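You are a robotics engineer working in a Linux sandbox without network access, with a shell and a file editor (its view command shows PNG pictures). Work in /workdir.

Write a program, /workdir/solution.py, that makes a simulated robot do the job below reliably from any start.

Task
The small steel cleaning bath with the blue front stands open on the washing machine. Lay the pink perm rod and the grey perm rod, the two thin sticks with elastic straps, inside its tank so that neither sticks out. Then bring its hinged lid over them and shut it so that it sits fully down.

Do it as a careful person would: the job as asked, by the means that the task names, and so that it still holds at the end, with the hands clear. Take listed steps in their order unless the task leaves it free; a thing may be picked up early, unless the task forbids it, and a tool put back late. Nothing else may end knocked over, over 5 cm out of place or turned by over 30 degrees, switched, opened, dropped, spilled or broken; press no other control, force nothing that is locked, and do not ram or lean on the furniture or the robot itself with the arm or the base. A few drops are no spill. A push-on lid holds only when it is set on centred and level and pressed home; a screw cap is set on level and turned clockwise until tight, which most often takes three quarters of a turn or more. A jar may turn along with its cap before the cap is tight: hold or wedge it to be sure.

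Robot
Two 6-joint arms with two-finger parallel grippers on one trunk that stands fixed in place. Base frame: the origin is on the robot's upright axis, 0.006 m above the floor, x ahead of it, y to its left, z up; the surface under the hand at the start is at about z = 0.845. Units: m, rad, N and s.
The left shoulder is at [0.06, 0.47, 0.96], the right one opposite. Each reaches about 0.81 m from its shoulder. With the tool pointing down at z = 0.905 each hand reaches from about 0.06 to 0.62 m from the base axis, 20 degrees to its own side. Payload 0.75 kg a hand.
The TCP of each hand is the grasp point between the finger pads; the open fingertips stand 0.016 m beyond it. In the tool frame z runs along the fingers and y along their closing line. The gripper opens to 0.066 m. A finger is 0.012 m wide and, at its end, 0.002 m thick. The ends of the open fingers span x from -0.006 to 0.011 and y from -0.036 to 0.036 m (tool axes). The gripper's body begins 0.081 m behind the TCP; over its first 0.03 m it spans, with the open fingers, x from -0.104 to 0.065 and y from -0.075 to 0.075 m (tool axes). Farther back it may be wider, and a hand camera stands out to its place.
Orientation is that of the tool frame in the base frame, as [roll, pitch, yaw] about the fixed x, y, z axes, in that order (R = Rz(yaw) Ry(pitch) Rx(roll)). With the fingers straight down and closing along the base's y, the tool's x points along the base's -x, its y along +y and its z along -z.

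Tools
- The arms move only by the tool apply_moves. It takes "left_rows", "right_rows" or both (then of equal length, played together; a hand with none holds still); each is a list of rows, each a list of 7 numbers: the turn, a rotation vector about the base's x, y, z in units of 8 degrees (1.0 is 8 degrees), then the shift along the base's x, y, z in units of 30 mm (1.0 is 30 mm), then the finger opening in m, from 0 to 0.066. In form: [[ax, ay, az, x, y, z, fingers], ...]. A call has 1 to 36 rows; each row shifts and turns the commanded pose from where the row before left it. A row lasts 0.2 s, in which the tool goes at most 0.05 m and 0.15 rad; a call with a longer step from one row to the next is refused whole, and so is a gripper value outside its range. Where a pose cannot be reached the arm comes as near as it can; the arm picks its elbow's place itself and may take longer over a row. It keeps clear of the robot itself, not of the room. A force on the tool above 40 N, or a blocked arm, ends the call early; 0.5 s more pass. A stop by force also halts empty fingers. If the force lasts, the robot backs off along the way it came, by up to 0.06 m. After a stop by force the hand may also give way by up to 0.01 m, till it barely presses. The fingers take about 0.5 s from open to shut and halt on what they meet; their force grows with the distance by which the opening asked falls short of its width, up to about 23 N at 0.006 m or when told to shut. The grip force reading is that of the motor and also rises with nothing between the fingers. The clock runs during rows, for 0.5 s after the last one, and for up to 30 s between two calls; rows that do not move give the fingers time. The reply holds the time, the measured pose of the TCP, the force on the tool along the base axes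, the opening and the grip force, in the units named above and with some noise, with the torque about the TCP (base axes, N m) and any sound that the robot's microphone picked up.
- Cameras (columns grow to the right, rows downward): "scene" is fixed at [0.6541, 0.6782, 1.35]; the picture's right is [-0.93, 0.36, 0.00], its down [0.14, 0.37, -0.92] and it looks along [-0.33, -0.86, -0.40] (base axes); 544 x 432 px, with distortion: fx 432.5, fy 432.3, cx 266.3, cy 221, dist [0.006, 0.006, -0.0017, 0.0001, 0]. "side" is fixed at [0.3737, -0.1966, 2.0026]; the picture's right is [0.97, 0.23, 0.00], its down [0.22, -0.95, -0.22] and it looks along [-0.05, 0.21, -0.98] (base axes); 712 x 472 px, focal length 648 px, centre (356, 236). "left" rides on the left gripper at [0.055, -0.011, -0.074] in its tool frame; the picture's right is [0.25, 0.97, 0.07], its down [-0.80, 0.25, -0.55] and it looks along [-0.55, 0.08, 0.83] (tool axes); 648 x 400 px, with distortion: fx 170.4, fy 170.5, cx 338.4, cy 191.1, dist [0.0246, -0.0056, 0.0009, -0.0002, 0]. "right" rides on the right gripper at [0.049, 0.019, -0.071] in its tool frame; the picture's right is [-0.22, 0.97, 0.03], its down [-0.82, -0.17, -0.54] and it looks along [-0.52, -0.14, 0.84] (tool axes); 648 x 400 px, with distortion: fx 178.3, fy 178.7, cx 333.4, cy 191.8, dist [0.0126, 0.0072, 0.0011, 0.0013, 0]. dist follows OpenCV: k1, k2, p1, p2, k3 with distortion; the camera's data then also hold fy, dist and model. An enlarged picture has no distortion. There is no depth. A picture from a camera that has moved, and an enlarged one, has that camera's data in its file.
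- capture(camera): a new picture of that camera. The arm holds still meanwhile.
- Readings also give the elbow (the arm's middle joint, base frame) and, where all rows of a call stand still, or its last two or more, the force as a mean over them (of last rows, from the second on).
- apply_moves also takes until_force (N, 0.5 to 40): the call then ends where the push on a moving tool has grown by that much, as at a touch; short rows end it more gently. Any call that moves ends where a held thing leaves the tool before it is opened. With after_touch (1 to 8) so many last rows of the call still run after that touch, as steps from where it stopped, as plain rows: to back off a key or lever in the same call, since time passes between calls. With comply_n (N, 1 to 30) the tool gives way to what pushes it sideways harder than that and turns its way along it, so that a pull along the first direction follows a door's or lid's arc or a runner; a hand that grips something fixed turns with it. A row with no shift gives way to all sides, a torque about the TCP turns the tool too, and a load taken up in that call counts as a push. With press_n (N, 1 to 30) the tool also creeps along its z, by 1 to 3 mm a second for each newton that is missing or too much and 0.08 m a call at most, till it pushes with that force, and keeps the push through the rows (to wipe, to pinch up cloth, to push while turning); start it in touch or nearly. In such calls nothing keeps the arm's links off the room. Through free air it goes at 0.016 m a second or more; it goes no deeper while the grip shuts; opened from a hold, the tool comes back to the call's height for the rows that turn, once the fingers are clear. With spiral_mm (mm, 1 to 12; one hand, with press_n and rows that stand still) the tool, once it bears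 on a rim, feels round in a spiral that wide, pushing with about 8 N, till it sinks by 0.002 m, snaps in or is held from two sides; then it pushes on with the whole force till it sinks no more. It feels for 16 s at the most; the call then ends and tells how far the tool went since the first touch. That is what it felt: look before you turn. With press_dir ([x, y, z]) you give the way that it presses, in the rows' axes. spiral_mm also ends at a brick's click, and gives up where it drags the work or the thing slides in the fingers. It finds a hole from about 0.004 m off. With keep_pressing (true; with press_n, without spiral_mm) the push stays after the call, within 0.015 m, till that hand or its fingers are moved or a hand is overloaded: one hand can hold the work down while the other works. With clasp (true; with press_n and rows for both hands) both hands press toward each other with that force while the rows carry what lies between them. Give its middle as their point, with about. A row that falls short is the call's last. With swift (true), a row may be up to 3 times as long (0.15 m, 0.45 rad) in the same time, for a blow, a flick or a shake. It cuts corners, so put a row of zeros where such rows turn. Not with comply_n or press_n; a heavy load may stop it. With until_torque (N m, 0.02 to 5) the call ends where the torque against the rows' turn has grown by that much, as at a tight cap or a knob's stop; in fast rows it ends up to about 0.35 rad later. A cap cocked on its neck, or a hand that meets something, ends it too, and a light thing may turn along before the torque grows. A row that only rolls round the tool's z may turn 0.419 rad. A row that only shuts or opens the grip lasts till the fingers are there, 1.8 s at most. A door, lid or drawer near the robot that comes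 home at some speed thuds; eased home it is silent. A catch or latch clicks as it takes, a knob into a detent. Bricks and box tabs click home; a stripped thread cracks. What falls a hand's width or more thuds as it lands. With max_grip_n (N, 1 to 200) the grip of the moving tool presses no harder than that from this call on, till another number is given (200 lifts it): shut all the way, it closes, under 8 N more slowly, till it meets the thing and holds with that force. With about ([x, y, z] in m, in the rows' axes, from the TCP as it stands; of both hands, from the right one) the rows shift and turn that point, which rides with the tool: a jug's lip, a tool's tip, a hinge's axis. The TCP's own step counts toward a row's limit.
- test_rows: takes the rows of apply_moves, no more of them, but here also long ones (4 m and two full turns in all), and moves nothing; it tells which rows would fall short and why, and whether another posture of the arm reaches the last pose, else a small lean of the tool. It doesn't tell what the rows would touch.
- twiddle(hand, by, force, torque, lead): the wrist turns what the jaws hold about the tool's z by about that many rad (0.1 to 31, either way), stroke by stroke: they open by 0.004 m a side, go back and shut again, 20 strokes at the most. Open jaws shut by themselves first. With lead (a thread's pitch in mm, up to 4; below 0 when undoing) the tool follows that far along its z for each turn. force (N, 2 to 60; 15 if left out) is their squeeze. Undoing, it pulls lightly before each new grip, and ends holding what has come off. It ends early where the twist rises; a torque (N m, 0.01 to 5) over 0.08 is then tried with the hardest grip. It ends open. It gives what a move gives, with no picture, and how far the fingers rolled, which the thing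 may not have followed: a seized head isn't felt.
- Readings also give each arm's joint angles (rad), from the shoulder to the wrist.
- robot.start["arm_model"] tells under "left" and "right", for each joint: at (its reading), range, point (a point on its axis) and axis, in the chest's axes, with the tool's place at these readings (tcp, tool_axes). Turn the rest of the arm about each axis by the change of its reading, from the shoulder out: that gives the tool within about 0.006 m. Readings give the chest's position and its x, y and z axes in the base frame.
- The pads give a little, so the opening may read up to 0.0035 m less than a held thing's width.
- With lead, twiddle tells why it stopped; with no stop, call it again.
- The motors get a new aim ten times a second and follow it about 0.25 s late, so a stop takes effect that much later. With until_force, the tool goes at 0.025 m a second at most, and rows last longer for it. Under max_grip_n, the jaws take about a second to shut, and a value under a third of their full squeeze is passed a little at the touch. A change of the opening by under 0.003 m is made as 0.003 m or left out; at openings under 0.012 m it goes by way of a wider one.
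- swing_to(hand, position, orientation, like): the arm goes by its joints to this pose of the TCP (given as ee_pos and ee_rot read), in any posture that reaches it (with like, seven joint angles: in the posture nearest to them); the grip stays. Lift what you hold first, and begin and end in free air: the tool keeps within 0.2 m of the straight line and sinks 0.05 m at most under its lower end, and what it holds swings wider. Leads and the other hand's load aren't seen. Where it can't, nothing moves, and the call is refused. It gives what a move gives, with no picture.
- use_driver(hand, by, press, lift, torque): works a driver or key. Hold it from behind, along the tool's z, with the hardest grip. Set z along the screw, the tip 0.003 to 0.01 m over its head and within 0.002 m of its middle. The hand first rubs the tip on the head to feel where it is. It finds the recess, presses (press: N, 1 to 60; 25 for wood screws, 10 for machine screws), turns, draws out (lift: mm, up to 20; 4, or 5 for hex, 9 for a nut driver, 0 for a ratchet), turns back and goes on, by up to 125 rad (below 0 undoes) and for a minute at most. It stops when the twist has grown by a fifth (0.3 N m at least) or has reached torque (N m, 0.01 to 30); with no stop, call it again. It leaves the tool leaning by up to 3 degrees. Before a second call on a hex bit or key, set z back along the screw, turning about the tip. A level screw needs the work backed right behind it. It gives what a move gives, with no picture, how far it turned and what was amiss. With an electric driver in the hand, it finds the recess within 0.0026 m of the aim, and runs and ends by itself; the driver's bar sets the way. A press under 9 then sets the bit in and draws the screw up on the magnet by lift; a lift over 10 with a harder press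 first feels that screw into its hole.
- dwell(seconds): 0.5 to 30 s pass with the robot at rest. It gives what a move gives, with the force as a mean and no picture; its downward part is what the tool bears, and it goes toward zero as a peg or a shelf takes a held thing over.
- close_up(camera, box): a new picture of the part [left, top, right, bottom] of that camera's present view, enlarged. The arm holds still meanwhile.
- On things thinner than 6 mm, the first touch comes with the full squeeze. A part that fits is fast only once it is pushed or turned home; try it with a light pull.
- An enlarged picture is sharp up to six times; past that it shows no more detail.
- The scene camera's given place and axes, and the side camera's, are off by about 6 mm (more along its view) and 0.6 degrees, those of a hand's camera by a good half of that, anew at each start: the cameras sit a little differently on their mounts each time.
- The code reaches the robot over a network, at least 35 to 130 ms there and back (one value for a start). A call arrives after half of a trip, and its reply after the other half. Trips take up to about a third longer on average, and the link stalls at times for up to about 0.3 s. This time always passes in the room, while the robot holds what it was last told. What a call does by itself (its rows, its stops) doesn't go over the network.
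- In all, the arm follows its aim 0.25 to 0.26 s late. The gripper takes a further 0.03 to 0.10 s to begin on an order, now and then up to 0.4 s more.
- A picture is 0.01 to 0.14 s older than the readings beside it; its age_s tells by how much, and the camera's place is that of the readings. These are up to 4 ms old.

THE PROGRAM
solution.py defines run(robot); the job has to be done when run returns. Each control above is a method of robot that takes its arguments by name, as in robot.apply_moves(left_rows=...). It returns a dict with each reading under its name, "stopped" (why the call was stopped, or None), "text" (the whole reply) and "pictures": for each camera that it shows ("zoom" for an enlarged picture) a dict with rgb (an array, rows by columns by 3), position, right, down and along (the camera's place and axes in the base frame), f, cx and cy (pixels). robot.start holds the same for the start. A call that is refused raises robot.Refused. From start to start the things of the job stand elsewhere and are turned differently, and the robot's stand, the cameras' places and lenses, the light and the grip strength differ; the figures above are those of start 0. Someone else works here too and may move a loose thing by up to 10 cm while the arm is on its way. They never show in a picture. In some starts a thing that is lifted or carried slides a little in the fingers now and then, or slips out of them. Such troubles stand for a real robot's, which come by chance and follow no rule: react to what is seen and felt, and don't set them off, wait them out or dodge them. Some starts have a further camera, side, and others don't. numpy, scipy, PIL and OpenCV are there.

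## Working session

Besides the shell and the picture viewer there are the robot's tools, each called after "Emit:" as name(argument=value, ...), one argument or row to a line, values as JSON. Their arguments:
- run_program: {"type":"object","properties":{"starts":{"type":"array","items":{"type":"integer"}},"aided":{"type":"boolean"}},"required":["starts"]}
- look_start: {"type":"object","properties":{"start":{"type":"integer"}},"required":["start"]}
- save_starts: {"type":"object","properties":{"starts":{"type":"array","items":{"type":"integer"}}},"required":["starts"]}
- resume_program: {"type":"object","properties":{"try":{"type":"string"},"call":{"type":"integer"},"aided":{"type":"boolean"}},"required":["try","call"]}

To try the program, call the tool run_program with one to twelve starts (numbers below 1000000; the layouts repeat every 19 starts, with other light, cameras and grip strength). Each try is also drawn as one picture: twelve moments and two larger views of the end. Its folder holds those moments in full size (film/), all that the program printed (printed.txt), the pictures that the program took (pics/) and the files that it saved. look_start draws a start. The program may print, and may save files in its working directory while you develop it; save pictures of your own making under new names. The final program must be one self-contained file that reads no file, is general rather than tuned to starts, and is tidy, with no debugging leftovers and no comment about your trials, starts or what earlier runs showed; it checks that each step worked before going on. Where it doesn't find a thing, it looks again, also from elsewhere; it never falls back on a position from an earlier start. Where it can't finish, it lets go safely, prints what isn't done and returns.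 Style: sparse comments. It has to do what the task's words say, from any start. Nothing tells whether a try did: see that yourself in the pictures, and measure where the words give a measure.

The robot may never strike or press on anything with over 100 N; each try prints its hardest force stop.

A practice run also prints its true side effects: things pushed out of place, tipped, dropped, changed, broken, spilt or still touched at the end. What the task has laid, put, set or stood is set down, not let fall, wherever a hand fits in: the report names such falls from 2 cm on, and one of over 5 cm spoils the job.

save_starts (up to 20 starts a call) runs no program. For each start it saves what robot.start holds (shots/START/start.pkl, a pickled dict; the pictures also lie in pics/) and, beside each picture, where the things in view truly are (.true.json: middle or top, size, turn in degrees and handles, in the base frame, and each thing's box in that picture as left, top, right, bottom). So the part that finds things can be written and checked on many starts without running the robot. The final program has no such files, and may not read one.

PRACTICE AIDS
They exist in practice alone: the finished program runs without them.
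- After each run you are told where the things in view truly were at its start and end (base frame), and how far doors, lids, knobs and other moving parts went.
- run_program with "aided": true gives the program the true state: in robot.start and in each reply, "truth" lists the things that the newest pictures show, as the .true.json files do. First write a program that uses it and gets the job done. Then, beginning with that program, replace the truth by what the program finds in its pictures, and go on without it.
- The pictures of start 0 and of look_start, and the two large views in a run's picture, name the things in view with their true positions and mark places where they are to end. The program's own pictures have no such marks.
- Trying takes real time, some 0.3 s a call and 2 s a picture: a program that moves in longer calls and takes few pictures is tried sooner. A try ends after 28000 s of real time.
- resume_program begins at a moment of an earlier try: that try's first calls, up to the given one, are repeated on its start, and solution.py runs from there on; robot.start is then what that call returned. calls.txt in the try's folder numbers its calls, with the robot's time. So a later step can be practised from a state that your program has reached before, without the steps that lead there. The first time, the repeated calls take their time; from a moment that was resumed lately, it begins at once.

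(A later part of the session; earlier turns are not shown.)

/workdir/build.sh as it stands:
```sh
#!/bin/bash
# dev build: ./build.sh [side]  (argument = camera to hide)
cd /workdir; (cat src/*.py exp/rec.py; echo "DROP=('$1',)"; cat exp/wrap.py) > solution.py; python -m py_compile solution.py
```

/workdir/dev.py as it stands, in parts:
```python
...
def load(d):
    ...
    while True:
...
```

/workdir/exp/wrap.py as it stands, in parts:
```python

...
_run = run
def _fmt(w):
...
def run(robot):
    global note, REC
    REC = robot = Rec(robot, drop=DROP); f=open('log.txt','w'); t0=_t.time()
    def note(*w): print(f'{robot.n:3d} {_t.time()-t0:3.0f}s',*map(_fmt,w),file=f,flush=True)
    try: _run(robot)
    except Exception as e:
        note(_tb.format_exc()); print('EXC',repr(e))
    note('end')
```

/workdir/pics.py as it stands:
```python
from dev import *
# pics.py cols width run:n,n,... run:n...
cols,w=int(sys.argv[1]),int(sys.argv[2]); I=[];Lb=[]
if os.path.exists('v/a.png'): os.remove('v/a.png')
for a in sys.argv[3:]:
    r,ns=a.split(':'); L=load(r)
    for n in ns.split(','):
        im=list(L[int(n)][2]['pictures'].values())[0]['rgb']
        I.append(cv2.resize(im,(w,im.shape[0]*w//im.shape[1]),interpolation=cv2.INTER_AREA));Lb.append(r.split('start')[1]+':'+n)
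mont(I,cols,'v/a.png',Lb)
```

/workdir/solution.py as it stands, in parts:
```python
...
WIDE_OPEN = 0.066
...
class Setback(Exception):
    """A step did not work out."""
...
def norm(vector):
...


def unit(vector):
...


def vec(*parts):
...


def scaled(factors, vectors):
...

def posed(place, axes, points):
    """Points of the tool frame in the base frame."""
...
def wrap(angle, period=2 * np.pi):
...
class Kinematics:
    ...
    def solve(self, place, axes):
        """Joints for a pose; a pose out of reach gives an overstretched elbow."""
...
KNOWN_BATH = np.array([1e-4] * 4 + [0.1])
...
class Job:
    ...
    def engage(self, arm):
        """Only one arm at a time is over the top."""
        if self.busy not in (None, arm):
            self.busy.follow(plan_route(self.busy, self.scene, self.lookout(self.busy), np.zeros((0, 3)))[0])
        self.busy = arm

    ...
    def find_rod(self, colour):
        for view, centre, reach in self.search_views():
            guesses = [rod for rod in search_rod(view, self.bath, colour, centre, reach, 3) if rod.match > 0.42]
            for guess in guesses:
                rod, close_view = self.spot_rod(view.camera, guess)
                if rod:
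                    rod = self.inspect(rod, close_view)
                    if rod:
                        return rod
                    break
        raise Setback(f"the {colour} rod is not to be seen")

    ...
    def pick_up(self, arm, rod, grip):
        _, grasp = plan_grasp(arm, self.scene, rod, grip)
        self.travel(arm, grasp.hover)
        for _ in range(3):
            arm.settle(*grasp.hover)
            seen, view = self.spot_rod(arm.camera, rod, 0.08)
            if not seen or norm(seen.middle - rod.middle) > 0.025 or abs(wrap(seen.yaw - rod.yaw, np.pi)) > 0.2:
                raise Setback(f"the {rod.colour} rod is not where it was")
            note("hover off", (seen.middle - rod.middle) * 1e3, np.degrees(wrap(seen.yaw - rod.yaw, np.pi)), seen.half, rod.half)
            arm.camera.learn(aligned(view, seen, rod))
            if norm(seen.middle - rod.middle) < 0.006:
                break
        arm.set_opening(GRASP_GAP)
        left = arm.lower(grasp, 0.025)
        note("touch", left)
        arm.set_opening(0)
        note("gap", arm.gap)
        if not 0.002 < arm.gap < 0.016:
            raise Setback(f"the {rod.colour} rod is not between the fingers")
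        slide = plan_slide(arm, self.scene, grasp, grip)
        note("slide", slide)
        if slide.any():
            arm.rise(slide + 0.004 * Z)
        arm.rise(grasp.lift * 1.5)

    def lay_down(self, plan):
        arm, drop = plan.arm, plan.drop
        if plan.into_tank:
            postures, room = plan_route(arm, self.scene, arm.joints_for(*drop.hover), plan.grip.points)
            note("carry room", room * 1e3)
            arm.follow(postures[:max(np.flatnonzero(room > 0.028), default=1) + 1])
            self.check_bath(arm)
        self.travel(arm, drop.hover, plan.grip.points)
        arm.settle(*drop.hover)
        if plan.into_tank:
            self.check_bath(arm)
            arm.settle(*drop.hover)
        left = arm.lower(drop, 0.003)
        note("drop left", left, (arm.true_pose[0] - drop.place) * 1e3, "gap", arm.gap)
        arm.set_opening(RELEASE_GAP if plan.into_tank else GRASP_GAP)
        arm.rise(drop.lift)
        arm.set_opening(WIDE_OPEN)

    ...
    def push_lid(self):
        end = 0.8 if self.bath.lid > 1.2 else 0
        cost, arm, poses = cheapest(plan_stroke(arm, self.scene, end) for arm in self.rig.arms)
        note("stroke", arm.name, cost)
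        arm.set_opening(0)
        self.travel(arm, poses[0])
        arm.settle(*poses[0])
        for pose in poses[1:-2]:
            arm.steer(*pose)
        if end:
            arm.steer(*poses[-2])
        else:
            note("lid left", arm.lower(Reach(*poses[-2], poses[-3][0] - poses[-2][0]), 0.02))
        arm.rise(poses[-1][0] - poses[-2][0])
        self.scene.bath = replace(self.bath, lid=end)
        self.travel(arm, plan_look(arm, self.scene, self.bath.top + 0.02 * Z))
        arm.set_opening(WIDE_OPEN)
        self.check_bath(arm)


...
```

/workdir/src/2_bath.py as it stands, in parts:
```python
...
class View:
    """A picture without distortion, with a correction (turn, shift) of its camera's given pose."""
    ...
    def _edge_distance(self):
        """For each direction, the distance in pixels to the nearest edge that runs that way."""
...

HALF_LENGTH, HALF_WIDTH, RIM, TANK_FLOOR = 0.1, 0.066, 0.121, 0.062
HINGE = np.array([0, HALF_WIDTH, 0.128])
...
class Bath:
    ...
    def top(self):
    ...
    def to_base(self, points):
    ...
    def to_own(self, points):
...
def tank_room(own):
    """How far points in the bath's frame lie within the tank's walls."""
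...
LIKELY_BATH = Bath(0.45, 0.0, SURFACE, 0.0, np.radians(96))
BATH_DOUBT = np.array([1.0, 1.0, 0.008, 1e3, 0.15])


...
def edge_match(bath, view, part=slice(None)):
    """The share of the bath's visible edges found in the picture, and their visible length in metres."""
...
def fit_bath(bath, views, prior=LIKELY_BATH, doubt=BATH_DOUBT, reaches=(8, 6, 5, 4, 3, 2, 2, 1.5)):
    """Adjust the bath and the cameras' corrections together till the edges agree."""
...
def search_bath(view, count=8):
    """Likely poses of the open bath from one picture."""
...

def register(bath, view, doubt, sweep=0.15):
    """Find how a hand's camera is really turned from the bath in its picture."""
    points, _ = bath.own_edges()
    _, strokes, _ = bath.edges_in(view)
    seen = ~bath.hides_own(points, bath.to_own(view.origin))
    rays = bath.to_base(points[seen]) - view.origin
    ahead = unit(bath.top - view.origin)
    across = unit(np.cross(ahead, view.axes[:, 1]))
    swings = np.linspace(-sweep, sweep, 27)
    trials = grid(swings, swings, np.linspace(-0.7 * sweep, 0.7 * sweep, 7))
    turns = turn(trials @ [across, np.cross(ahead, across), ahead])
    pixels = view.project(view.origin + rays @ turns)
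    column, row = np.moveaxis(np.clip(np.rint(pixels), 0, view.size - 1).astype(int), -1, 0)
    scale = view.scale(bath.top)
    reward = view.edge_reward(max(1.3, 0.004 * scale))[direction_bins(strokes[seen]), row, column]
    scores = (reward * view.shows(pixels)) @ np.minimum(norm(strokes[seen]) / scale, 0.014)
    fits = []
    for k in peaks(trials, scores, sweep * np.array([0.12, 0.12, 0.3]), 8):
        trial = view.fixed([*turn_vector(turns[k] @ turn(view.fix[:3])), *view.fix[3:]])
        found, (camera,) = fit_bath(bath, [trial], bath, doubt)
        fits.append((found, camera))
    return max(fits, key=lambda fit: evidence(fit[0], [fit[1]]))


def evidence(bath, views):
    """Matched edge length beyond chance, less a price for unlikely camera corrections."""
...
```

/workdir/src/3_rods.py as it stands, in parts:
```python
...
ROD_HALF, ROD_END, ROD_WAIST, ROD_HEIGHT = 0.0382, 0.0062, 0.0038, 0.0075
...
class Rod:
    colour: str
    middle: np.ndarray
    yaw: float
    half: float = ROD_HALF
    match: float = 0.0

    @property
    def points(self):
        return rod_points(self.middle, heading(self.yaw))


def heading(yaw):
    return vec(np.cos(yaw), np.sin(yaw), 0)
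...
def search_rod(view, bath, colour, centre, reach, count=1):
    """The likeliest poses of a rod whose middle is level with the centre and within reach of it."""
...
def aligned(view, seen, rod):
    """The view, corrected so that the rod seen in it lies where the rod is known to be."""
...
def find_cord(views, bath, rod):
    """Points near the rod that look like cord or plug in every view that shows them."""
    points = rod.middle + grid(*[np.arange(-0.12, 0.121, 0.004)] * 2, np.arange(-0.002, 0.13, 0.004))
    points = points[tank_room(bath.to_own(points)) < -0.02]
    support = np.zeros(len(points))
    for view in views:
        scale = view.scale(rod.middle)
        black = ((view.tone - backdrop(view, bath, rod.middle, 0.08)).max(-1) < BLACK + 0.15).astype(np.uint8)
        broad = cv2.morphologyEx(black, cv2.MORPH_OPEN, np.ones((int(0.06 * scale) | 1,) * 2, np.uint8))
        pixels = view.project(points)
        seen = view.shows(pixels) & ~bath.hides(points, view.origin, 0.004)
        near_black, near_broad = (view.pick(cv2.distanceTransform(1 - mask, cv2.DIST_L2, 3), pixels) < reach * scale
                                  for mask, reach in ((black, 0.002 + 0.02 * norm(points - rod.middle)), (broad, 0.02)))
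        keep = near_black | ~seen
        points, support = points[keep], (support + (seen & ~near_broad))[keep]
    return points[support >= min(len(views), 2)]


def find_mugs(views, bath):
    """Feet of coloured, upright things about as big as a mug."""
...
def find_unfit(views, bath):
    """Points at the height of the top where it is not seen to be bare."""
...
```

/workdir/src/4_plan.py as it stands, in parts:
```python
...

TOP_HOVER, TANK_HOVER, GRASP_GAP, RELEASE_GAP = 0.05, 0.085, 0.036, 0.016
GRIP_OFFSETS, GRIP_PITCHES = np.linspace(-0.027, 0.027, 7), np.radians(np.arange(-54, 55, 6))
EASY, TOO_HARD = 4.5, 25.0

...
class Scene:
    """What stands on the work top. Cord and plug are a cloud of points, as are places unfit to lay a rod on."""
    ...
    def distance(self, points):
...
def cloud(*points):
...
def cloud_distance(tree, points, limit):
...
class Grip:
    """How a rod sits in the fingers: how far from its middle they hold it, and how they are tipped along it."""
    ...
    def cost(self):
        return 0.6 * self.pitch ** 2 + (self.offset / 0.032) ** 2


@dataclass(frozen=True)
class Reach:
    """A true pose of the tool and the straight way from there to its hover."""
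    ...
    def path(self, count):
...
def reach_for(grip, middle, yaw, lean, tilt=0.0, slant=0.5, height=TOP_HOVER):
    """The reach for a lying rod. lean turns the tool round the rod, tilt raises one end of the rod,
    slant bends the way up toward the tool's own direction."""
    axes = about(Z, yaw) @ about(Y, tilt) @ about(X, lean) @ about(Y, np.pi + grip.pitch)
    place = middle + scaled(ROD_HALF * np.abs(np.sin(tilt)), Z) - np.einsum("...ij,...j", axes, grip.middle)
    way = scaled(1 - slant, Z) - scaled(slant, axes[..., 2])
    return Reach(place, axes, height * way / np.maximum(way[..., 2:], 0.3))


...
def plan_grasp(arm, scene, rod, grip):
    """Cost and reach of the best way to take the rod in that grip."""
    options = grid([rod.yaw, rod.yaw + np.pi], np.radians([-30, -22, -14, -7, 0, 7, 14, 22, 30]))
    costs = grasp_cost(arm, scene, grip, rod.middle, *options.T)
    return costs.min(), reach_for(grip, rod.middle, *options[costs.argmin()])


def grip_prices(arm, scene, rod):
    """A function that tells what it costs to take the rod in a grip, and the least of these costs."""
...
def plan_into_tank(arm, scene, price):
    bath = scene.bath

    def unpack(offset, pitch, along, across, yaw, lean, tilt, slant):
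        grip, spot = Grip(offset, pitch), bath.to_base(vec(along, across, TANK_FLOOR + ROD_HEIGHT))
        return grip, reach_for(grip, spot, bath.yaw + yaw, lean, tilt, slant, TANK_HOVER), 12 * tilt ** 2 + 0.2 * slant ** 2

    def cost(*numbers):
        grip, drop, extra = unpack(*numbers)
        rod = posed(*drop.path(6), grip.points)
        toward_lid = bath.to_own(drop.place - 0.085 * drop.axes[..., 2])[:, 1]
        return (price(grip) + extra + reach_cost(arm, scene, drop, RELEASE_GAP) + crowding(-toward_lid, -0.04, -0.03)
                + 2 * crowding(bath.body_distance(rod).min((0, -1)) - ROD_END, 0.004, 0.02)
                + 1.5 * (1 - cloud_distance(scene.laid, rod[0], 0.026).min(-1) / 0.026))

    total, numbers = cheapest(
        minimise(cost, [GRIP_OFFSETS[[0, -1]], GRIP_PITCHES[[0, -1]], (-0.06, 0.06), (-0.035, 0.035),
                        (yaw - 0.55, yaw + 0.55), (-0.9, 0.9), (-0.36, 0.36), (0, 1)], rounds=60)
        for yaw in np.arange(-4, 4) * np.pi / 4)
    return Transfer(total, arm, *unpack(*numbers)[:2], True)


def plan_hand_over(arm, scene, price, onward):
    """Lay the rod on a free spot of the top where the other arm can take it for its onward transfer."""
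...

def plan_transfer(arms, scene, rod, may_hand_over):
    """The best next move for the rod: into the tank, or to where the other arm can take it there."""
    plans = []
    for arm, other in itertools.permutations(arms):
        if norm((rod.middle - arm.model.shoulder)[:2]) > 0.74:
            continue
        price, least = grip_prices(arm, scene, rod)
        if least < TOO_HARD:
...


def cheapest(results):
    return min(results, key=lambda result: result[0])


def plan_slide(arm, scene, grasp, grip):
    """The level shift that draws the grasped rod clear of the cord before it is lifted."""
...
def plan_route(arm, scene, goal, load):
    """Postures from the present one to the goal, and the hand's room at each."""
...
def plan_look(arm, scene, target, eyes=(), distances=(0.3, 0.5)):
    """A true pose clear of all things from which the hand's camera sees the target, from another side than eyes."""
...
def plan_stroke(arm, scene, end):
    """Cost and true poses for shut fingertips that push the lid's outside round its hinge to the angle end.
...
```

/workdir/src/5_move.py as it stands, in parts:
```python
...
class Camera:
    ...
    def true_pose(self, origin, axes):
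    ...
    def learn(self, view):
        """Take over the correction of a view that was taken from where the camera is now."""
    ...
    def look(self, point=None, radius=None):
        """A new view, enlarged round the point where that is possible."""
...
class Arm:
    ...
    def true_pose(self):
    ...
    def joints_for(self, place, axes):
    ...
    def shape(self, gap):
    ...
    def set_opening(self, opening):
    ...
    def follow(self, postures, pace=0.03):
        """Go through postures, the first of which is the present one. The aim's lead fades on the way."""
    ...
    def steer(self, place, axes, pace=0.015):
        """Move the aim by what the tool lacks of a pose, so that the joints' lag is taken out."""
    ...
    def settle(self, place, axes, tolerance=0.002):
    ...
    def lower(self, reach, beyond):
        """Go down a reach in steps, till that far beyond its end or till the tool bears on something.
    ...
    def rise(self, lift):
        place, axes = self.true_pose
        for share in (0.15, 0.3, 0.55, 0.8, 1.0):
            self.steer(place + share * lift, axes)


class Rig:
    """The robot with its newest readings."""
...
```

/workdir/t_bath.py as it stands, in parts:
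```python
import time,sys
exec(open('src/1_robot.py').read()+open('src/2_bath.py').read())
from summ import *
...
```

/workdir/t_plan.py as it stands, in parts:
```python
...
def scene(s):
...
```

View /workdir/v/a.png

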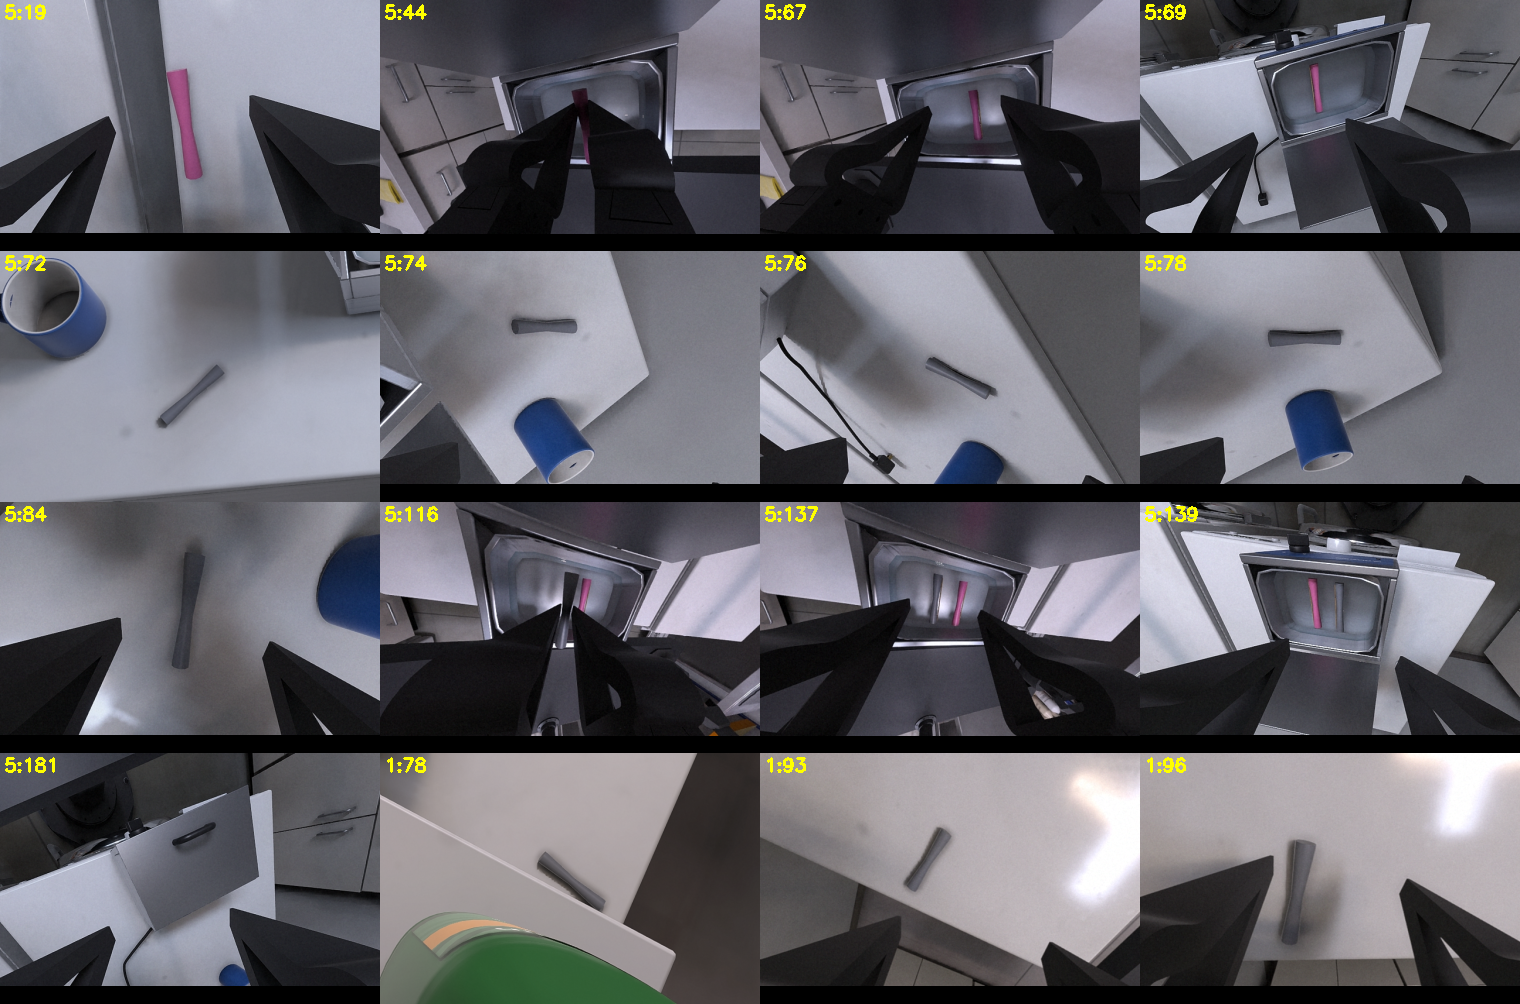

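```bash
cd /workdir
python - <<'EOF'
p='src/4_plan.py'; s=open(p).read()
s=s.replace("TOP_HOVER, TANK_HOVER, GRASP_GAP, RELEASE_GAP = 0.05, 0.085, 0.036, 0.016","TOP_HOVER, TANK_HOVER, GRASP_GAP, RELEASE_GAP = 0.05, 0.08, 0.036, 0.02")
s=s.replace('''    place = middle + scaled(ROD_HALF * np.abs(np.sin(tilt)), Z) - np.einsum("...ij,...j", axes, grip.middle)''','''    place = middle - np.einsum("...ij,...j", axes, grip.middle)''')
s=s.replace('''        grip, spot = Grip(offset, pitch), bath.to_base(vec(along, across, TANK_FLOOR + ROD_HEIGHT))
        return grip, reach_for(grip, spot, bath.yaw + yaw, lean, tilt, slant, TANK_HOVER), 12 * tilt ** 2 + 0.2 * slant ** 2''','''        level = np.maximum(FLOAT_LEVEL - 0.007, TANK_FLOOR + ROD_HEIGHT + ROD_HALF * np.abs(np.sin(tilt)))
        grip, spot = Grip(offset, pitch), bath.to_base(vec(along, across, level))
        return grip, reach_for(grip, spot, bath.yaw + yaw, lean, tilt, slant, TANK_HOVER), 5 * tilt ** 2 + 0.2 * slant ** 2''')
s=s.replace("(-0.9, 0.9), (-0.36, 0.36), (0, 1)]","(-0.9, 0.9), (-0.55, 0.55), (0, 1)]")
s=s.replace("(1 - cloud_distance(scene.laid, rod[0], 0.026).min(-1) / 0.026))","(1 - cloud_distance(scene.laid, rod[0], 0.032).min(-1) / 0.032))")
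a=s.index('def plan_transfer'); b=s.index('def cheapest')
s=s[:a]+'''def plan_transfer(arm, other, scene, price, least, may_hand_over):
    """The best next move for a rod: into the tank, or to where the other arm can take it there."""
    plans = [plan_into_tank(arm, scene, price)]
    if plans[0].cost > (least + EASY if may_hand_over else TOO_HARD):
        onward = plan_into_tank(other, scene, lambda grip: 2 * grip.cost)
        if least + onward.cost + 1 < plans[0].cost:
            plans.append(plan_hand_over(arm, scene, price, onward))
    return min(plans, key=lambda plan: plan.cost)


'''+s[b:]
s=s.replace("EASY, TOO_HARD = 4.5, 25.0","EASY, TOO_HARD = 4.0, 30.0")
open(p,'w').write(s)
p='src/2_bath.py'; s=open(p).read()
s=s.replace("HALF_LENGTH, HALF_WIDTH, RIM, TANK_FLOOR = 0.1, 0.066, 0.121, 0.062","HALF_LENGTH, HALF_WIDTH, RIM, FLOAT_LEVEL, TANK_FLOOR = 0.1, 0.066, 0.121, 0.092, 0.062")
s+='''
def locate_bath(views):
    """The bath and corrected views that fit best, or None if nothing fits well."""
    fits = sorted((fit_bath(guess, [view]) for view in views for guess in search_bath(view)),
                  key=lambda fit: -evidence(*fit))
    guesses = [bath for bath, _ in fits[:3]] + [replace(fits[0][0], yaw=fits[0][0].yaw + np.pi, lid=LIKELY_BATH.lid)]
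    fits = [fit_bath(guess, [register(guess, view, KNOWN_BATH, 3 * view.slack[0])[1] for view in views]) for guess in guesses]
    bath, views = max(fits, key=lambda fit: evidence(*fit))
    return (bath, views) if evidence(bath, views) > 0.3 else None


def measure_lid(bath, views):
    """The lid's angle, and how well the pictures bear it out."""
    angle = max(np.radians(np.arange(0, 103, 1.5)), key=lambda lid: evidence(replace(bath, lid=lid), views))
    bath = replace(bath, lid=angle)
    bath, views = fit_bath(bath, views, bath, np.array([0.004, 0.004, 0.001, 0.03, 0.03]), (3, 3, 2, 2, 1.5))
    return replace(bath, lid=max(bath.lid, 0)), evidence(bath, views)


'''
s=s.replace("BATH_DOUBT = np.array([1.0, 1.0, 0.008, 1e3, 0.15])\n","BATH_DOUBT, KNOWN_BATH = np.array([1.0, 1.0, 0.008, 1e3, 0.15]), np.array([1e-4] * 4 + [0.02])\n")
open(p,'w').write(s)
p='src/3_rods.py'; s=open(p).read()
s=s.replace("    points = points[tank_room(bath.to_own(points)) < -0.02]\n","    points = points[(tank_room(bath.to_own(points)) < -0.02) & (cKDTree(rod.points).query(points)[0] > 0.013)]\n")
open(p,'w').write(s)
p='src/5_move.py'; s=open(p).read()
s=s.replace("for share in (0.15, 0.3, 0.55, 0.8, 1.0):","for share in (0.15, 0.35, 0.65, 1.0):")
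s=s.replace('''    @property
    def lens_pose(self):''','''    @property
    def holds_rod(self):
        return self.opening == 0 and 0.003 < self.gap < 0.017

    @property
    def lens_pose(self):''')
open(p,'w').write(s)
EOF
cat > src/6_job.py <<'EOF'
# ---------------------------------------------------------------- the job

ATTEMPTS, GOOD_BATH, GOOD_ROD, SHUT = 7, 0.5, 0.5, np.radians(1.5)
SEARCH_SPOTS = [(0.42, 0.22), (0.62, 0.18), (0.33, 0.04), (0.45, 0.38), (0.66, 0.02), (0.66, 0.36)]
NO_LOAD = np.zeros((0, 3))


def note(*words):
    pass


def lookout(arm, point=None):
    """A high posture that faces a point, or straight ahead."""
    ahead = X if point is None else point - arm.model.shoulder
    return np.array([arm.model.sense * np.arctan2(ahead[1], ahead[0]), -0.35, 1.25, 0, 1.9, 0])


class Job:
    def __init__(self, robot):
        self.rig = Rig(robot)
        self.scene = None
        self.overviews = {}
        self.stowed = {}
        self.busy = None
        self.carrying = None

    @property
    def bath(self):
        return self.scene.bath

    def nearest_arm(self, point):
        return min(self.rig.arms, key=lambda arm: norm(point - arm.model.shoulder))

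    def other_arm(self, arm):
        return next(other for other in self.rig.arms if other is not arm)

    def engage(self, arm):
        """Only one arm at a time is over the top."""
        if self.busy not in (None, arm):
            self.busy.follow(plan_route(self.busy, self.scene, lookout(self.busy), NO_LOAD)[0], 0.04)
        self.busy = arm

    def travel(self, arm, pose, load=NO_LOAD):
        self.engage(arm)
        postures, room = plan_route(arm, self.scene, arm.joints_for(*pose), load)
        if room.min() < min(room[0], room[-1], 0.02) - 0.012:
            raise Setback(f"the {arm.name} arm finds no clear way")
        arm.follow(postures)

    def back_off(self):
        """After a setback: free the hand, keep a rod that it holds, and see where the bath is."""
        arm = self.busy
        if arm:
            if not arm.holds_rod:
                if self.carrying:
                    arm.set_opening(min(max(arm.gap + 0.008, RELEASE_GAP), WIDE_OPEN))
                self.carrying = None
            place, axes = arm.true_pose
            if place[2] < self.bath.z + 0.3:
                arm.rise(0.045 * (Z - axes[:, 2]))
            if not self.carrying:
                self.engage(None)
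                arm.set_opening(WIDE_OPEN)
        self.follow_bath()

    def persist(self, step, *arguments):
        """Repeat a step till it reports success."""
        troubled = False
        for _ in range(ATTEMPTS):
            try:
                if troubled:
                    self.back_off()
                troubled = False
                if step(*arguments):
                    return True
            except (Setback, self.rig.robot.Refused) as setback:
                print(setback)
                note("SETBACK", setback)
                troubled = True
        return False

    # ---- the bath

    def find_bath(self):
        views = [camera.look() for camera in self.rig.fixed_cameras]
        found = locate_bath(views)
        for arm in self.rig.arms:
            if not found and not self.carrying:
                arm.follow(np.linspace(arm.model.solve(*arm.pose), lookout(arm, LIKELY_BATH.top), 15), 0.04)
                views.append(arm.camera.look(LIKELY_BATH.top, 0.3))
                found = locate_bath(views)
        if found:
            bath, views = found
            note("bath", bath, [edge_match(bath, view) for view in views])
            self.scene = Scene(bath, [], cloud(), cloud(), cloud())
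            self.overviews = {}
            for view in views:
                view.camera.learn(view)
            self.map_top(*views)
        for arm in self.rig.arms:
            if any(view.camera.arm is arm for view in views):
                arm.follow(np.linspace(arm.model.solve(*arm.pose), lookout(arm), 15), 0.04)
        if not found:
            raise Setback("the bath is not to be seen")

    def follow_bath(self):
        """Measure the lid, and find the bath anew if it has been moved."""
        if self.scene:
            views = [camera.look(self.bath.top, 0.2) for camera in self.rig.fixed_cameras]
            bath, support = measure_lid(self.bath, views)
            note("follow", bath, support)
            if support > 0.15:
                self.scene.bath = bath
                return
        self.find_bath()

    def watch_bath(self):
        view = self.rig.fixed_cameras[-1].look(self.bath.top, 0.3)
        bath, (view,) = fit_bath(self.bath, [view], self.bath, np.array([0.004, 0.004, 0.001, 0.03, 0.05]), (3, 3, 2, 2))
        share, length = edge_match(bath, view)
        note("watch", share, length)
        if share < 0.42 and length > 0.8:
            raise Setback("the bath is not where it was")

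    def sight_bath(self, arm, point=None, radius=0.18):
        """Learn the hand's error from how its camera sees the bath. Returns the view, or None if it doesn't fit."""
        view = arm.camera.look(self.bath.top if point is None else point, radius)
        bath, view = register(self.bath, view, KNOWN_BATH)
        share, length = edge_match(bath, view)
        note("register", arm.name, share, length, np.degrees(view.fix[:3]), view.fix[3:] * 1e3)
        if share < GOOD_BATH or length < 0.6:
            return None
        arm.camera.learn(view)
        return view

    def check_bath(self, arm):
        view = self.sight_bath(arm)
        if not view:
            raise Setback(f"the {arm.name} hand does not see the bath where it should be")
        return view

    def map_top(self, *views):
        self.overviews.update({view.camera.name: view for view in views})
        views = list(self.overviews.values())
        self.scene.mugs = find_mugs(views, self.bath)
        self.scene.unfit = cloud(find_unfit(views, self.bath) + ROD_HEIGHT * Z)
        note("mugs", self.scene.mugs)

    def survey(self):
        if not self.scene:
            for arm in self.rig.arms:
                arm.follow(np.linspace(arm.model.solve(*arm.pose), lookout(arm), 15), 0.04)
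            self.find_bath()
        for arm in self.rig.arms:
            self.travel(arm, plan_look(arm, self.scene, self.bath.top, distances=(0.34, 0.5)))
            view = self.sight_bath(arm, radius=0.28)
            if not view:
                raise Setback(f"the {arm.name} hand does not see the bath where it should be")
            self.map_top(view)
        return True

    # ---- the rods

    def search_views(self):
        self.engage(None)
        for camera in reversed(self.rig.fixed_cameras):
            view = camera.look()
            self.map_top(view)
            yield view, vec(0.5, 0, self.bath.z + ROD_HEIGHT), 0.45
        for (x, y), side in itertools.product(SEARCH_SPOTS, (1, -1)):
            spot = vec(x, side * y, self.bath.z + ROD_HEIGHT)
            arm = self.nearest_arm(spot)
            self.travel(arm, plan_look(arm, self.scene, spot, distances=(0.42, 0.55)))
            yield arm.camera.look(spot, 0.2), spot, 0.25

    def spot_rod(self, camera, rod, radius=0.14, reach=0.03):
        view = camera.look(rod.middle, radius)
        found = search_rod(view, self.bath, rod.colour, rod.middle, reach)
        note("spot", camera.name, found)
        return (found[0] if found and found[0].match > GOOD_ROD else None), view

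    def find_rod(self, colour):
        for view, centre, reach in self.search_views():
            for guess in search_rod(view, self.bath, colour, centre, reach, 4):
                rod, close_view = self.spot_rod(view.camera, guess) if guess.match > 0.4 else (None, None)
                if rod:
                    rod = self.inspect(rod, close_view)
                    if rod:
                        return rod
                    break
        return None

    def inspect(self, rod, first_view):
        """Confirm a rod from above with the nearer hand, and map the cord round it."""
        arm = self.nearest_arm(rod.middle)
        self.travel(arm, plan_look(arm, self.scene, rod.middle, [first_view.origin] if first_view.camera.arm else []))
        overview = self.sight_bath(arm, (rod.middle + self.bath.top) / 2, 0.3)
        if overview:
            self.map_top(overview)
        seen, view = self.spot_rod(arm.camera, rod, reach=0.06)
        if not seen or abs(wrap(seen.yaw - rod.yaw, np.pi)) > 0.4:
            return None
        sightings = [(first_view, rod), (view, seen)]
        if overview or first_view.camera.arm:
            _, rod = max(sightings, key=lambda pair: unit(pair[0].origin - pair[1].middle)[2] * pair[1].match)
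        eyes = [view.origin for view, _ in sightings]
        while True:
            views = [aligned(view, replace(seen, yaw=rod.yaw), rod) for view, seen in sightings]
            self.scene.cord = cloud(find_cord(views, self.bath, rod))
            note("cord", self.scene.cord.n, cloud_distance(self.scene.cord, rod.points, 1).min())
            if len(eyes) == 4 or norm((self.scene.cord.data - rod.middle)[:, :2]).min() > 0.07:
                return rod
            self.travel(arm, plan_look(arm, self.scene, rod.middle, eyes))
            seen, view = self.spot_rod(arm.camera, rod, reach=0.06)
            eyes.append(view.origin)
            if seen:
                sightings.append((view, seen))

    def see_in_tank(self, view, colour):
        level = self.bath.foot + FLOAT_LEVEL * Z
        found = [rod for rod in search_rod(view, self.bath, colour, level, 0.08, 3)
                 if tank_room(self.bath.to_own(rod.points)).min() > 0]
        note("in tank", found)
        if found and found[0].match > GOOD_ROD:
            self.stowed[colour] = found[0]
            self.scene.laid = cloud(*[rod.points for rod in self.stowed.values()])
            return True
        return False

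    def look_into_tank(self, colour):
        eyes = []
        for arm in sorted(self.rig.arms * 2, key=lambda arm: arm is not self.busy):
            self.travel(arm, plan_look(arm, self.scene, self.bath.foot + FLOAT_LEVEL * Z, eyes, (0.24, 0.45)))
            view = self.check_bath(arm)
            eyes.append(view.origin)
            if self.see_in_tank(view, colour):
                return True
        return False

    def choose_transfer(self, rod):
        plans = []
        for arm in self.rig.arms:
            if norm((rod.middle - arm.model.shoulder)[:2]) < 0.78:
                price, least = grip_prices(arm, self.scene, rod)
                if least < TOO_HARD:
                    plans.append(plan_transfer(arm, self.other_arm(arm), self.scene, price, least, not self.handed_over))
                    note("plan", arm.name, least, plans[-1].cost, plans[-1].grip, plans[-1].into_tank,
                         self.scene.distance(posed(*plans[-1].drop.path(4), arm.shape(RELEASE_GAP))).min())
        plans = [plan for plan in plans if plan.cost < TOO_HARD]
        if not plans:
            raise Setback(f"neither arm can take the {rod.colour} rod to the tank")
        return min(plans, key=lambda plan: plan.cost)

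    def pick_up(self, rod, plan):
        arm, grip = plan.arm, plan.grip
        _, yaw, lean = plan_grasp(arm, self.scene, rod, grip)
        grasp = reach_for(grip, rod.middle, yaw, lean)
        self.travel(arm, grasp.hover)
        for tolerance in (0.035, 0.015, 0.01):
            arm.settle(*grasp.hover, 0.004)
            seen, view = self.spot_rod(arm.camera, rod, 0.085, 0.035)
            if not seen or norm(seen.middle - rod.middle) > tolerance or abs(wrap(seen.yaw - yaw, np.pi)) > 0.25:
                raise Setback(f"the {rod.colour} rod is not where it was")
            note("hover off", (seen.middle - rod.middle) * 1e3, np.degrees(wrap(seen.yaw - yaw, np.pi)), "lean", np.degrees(lean))
            arm.camera.learn(aligned(view, seen, replace(rod, yaw=seen.yaw)))
            yaw += wrap(seen.yaw - yaw, np.pi)
            grasp = reach_for(grip, rod.middle, yaw, lean)
            if norm(seen.middle - rod.middle) < 0.006:
                break
        self.watch_bath()
        arm.set_opening(GRASP_GAP)
        left = arm.lower(grasp, 0.018)
        note("touch", left)
        if left > 0.02:
            raise Setback(f"the fingers do not get down to the {rod.colour} rod")
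        self.carrying = plan
        arm.set_opening(0)
        note("gap", arm.gap)
        if not arm.holds_rod:
            raise Setback(f"the {rod.colour} rod is not between the fingers")
        slide = plan_slide(arm, self.scene, grasp, grip)
        if slide.any():
            note("slide", slide)
            arm.rise(slide + 0.004 * Z)
        arm.rise(1.3 * grasp.lift)

    def lay_down(self, plan):
        arm, drop = plan.arm, plan.drop
        if plan.into_tank:
            postures, room = plan_route(arm, self.scene, arm.joints_for(*drop.hover), plan.grip.points)
            arm.follow(postures[:max(np.flatnonzero(room > 0.03), default=1) + 1])
            self.sight_bath(arm) or self.watch_bath()
        self.travel(arm, drop.hover, plan.grip.points)
        arm.settle(*drop.hover, 0.004)
        if plan.into_tank:
            self.check_bath(arm)
        if not arm.holds_rod:
            raise Setback("the rod has slipped out")
        left = arm.lower(drop, 0 if plan.into_tank else 0.025)
        note("drop left", left, (arm.true_pose[0] - drop.place) * 1e3, "gap", arm.gap)
        if left > 0.02:
            raise Setback("the rod does not get down to its place")
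        arm.set_opening(RELEASE_GAP)
        self.carrying = None
        arm.rise(drop.lift)
        arm.set_opening(WIDE_OPEN)

    def stow(self, colour):
        if self.carrying:
            arm, held = self.carrying.arm, self.carrying.grip
            plan = plan_transfer(arm, self.other_arm(arm), self.scene, held.change_cost, 0, not self.handed_over)
        else:
            if self.was_taken and self.look_into_tank(colour):
                return True
            rod = self.find_rod(colour)
            if not rod:
                raise Setback(f"the {colour} rod is not to be seen")
            note("rod", rod)
            plan = self.choose_transfer(rod)
            self.pick_up(rod, plan)
        self.was_taken = plan.into_tank
        self.lay_down(plan)
        self.handed_over = not plan.into_tank
        return plan.into_tank and self.see_in_tank(self.check_bath(plan.arm), colour)

    # ---- the lid

    def push_lid(self):
        end = 0.8 if self.bath.lid > 1.2 else 0
        cost, arm, poses = cheapest(plan_stroke(arm, self.scene, end) for arm in self.rig.arms)
        note("stroke", arm.name, cost)
        if cost > TOO_HARD:
            raise Setback("neither arm can reach the lid")
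        self.travel(arm, plan_look(arm, self.scene, self.bath.top))
        self.check_bath(arm)
        arm.set_opening(0)
        self.travel(arm, poses[0])
        arm.settle(*poses[0], 0.004)
        for pose in poses[1:-2]:
            arm.steer(*pose)
        if end:
            arm.steer(*poses[-2])
        else:
            note("lid left", arm.lower(Reach(*poses[-2], 0.02 * Z), 0.03))
        arm.rise(poses[-1][0] - poses[-2][0])
        self.scene.bath = replace(self.bath, lid=end)
        self.engage(None)
        arm.set_opening(WIDE_OPEN)
        self.follow_bath()
        return end == 0 and self.bath.lid < SHUT


def run(robot):
    job = Job(robot)
    job.persist(job.survey)
    for colour in ("pink", "grey"):
        job.handed_over = job.was_taken = False
        if not job.persist(job.stow, colour):
            print("NOT DONE", colour)
            return
    if not job.persist(job.push_lid):
        print("NOT DONE lid")
EOF
python - <<'EOF'
p='/workdir/src/4_plan.py'; s=open(p).read()
s=s.replace('''    """Cost and reach of the best way to take the rod in that grip."""''','''    """Cost, yaw and lean of the best way to take the rod in that grip."""''').replace("return costs.min(), reach_for(grip, rod.middle, *options[costs.argmin()])","return costs.min(), *options[costs.argmin()]")
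s=s.replace('''        return 0.6 * self.pitch ** 2 + (self.offset / 0.032) ** 2
''','''        return 0.6 * self.pitch ** 2 + (self.offset / 0.032) ** 2

    def change_cost(self, other):
        return 2000 * np.abs(other.offset - self.offset) + 100 * np.abs(other.pitch - self.pitch)
''')
open(p,'w').write(s)
p='/workdir/exp/wrap.py'; s=open(p).read()
s=s.replace("    try: _run(robot)",'''    D=open('dump.pkl','wb')
    def slim(a):
        if isinstance(a,View): return dict(view=1,name=a.camera.name,rgb=np.clip(np.rint(np.exp(a.tone)-12),0,255).astype('u1'),free=np.packbits(a.free),**{k:getattr(a,k) for k in('focal','middle','origin','axes','given_origin','given_axes','fix','slack','size')})
        if isinstance(a,(Bath,Rod)): return dict(cls=type(a).__name__,**a.__dict__)
        if isinstance(a,(list,tuple)): return [slim(x) for x in a]
        return a
    def spy(name):
        g=globals()[name]
        def h(*a):
            r=g(*a); _pk.dump((name,robot.n,slim(a),slim(r)),D); D.flush(); return r
        globals()[name]=h
    for n in ('search_rod','find_cord','measure_lid'): spy(n)
    try: _run(robot)''')
open(p,'w').write(s)
EOF
cat >> dev.py <<'EOF'
def fat(a,edges=False):
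    if isinstance(a,list): return [fat(x,edges) for x in a]
    if isinstance(a,dict) and 'cls' in a: a=dict(a); return globals()[a.pop('cls')](**a)
    if isinstance(a,dict) and 'view' in a:
        v=View.__new__(View); v.__dict__.update(a); v.tone=np.log(a['rgb'].astype('f4')+12); v.free=np.unpackbits(a['free'])[:a['rgb'][...,0].size].reshape(a['rgb'].shape[:2])>0
        if edges: v.edge_distance=v._edge_distance()
        return v
    return a
def dumps(run,name):
    f=open(f'/workdir/runs/{run}/dump.pkl','rb')
    while True:
        try: d=pickle.load(f)
        except (EOFError,pickle.UnpicklingError): return
        if d[0]==name: yield d[1],fat(d[2],True),fat(d[3])
EOF
./build.sh; df -h /workdir | tail -1; du -sh runs/008_start5
```

```text
/dev/vda        252G  1.9G   80G   3% /
41M	runs/008_start5
```

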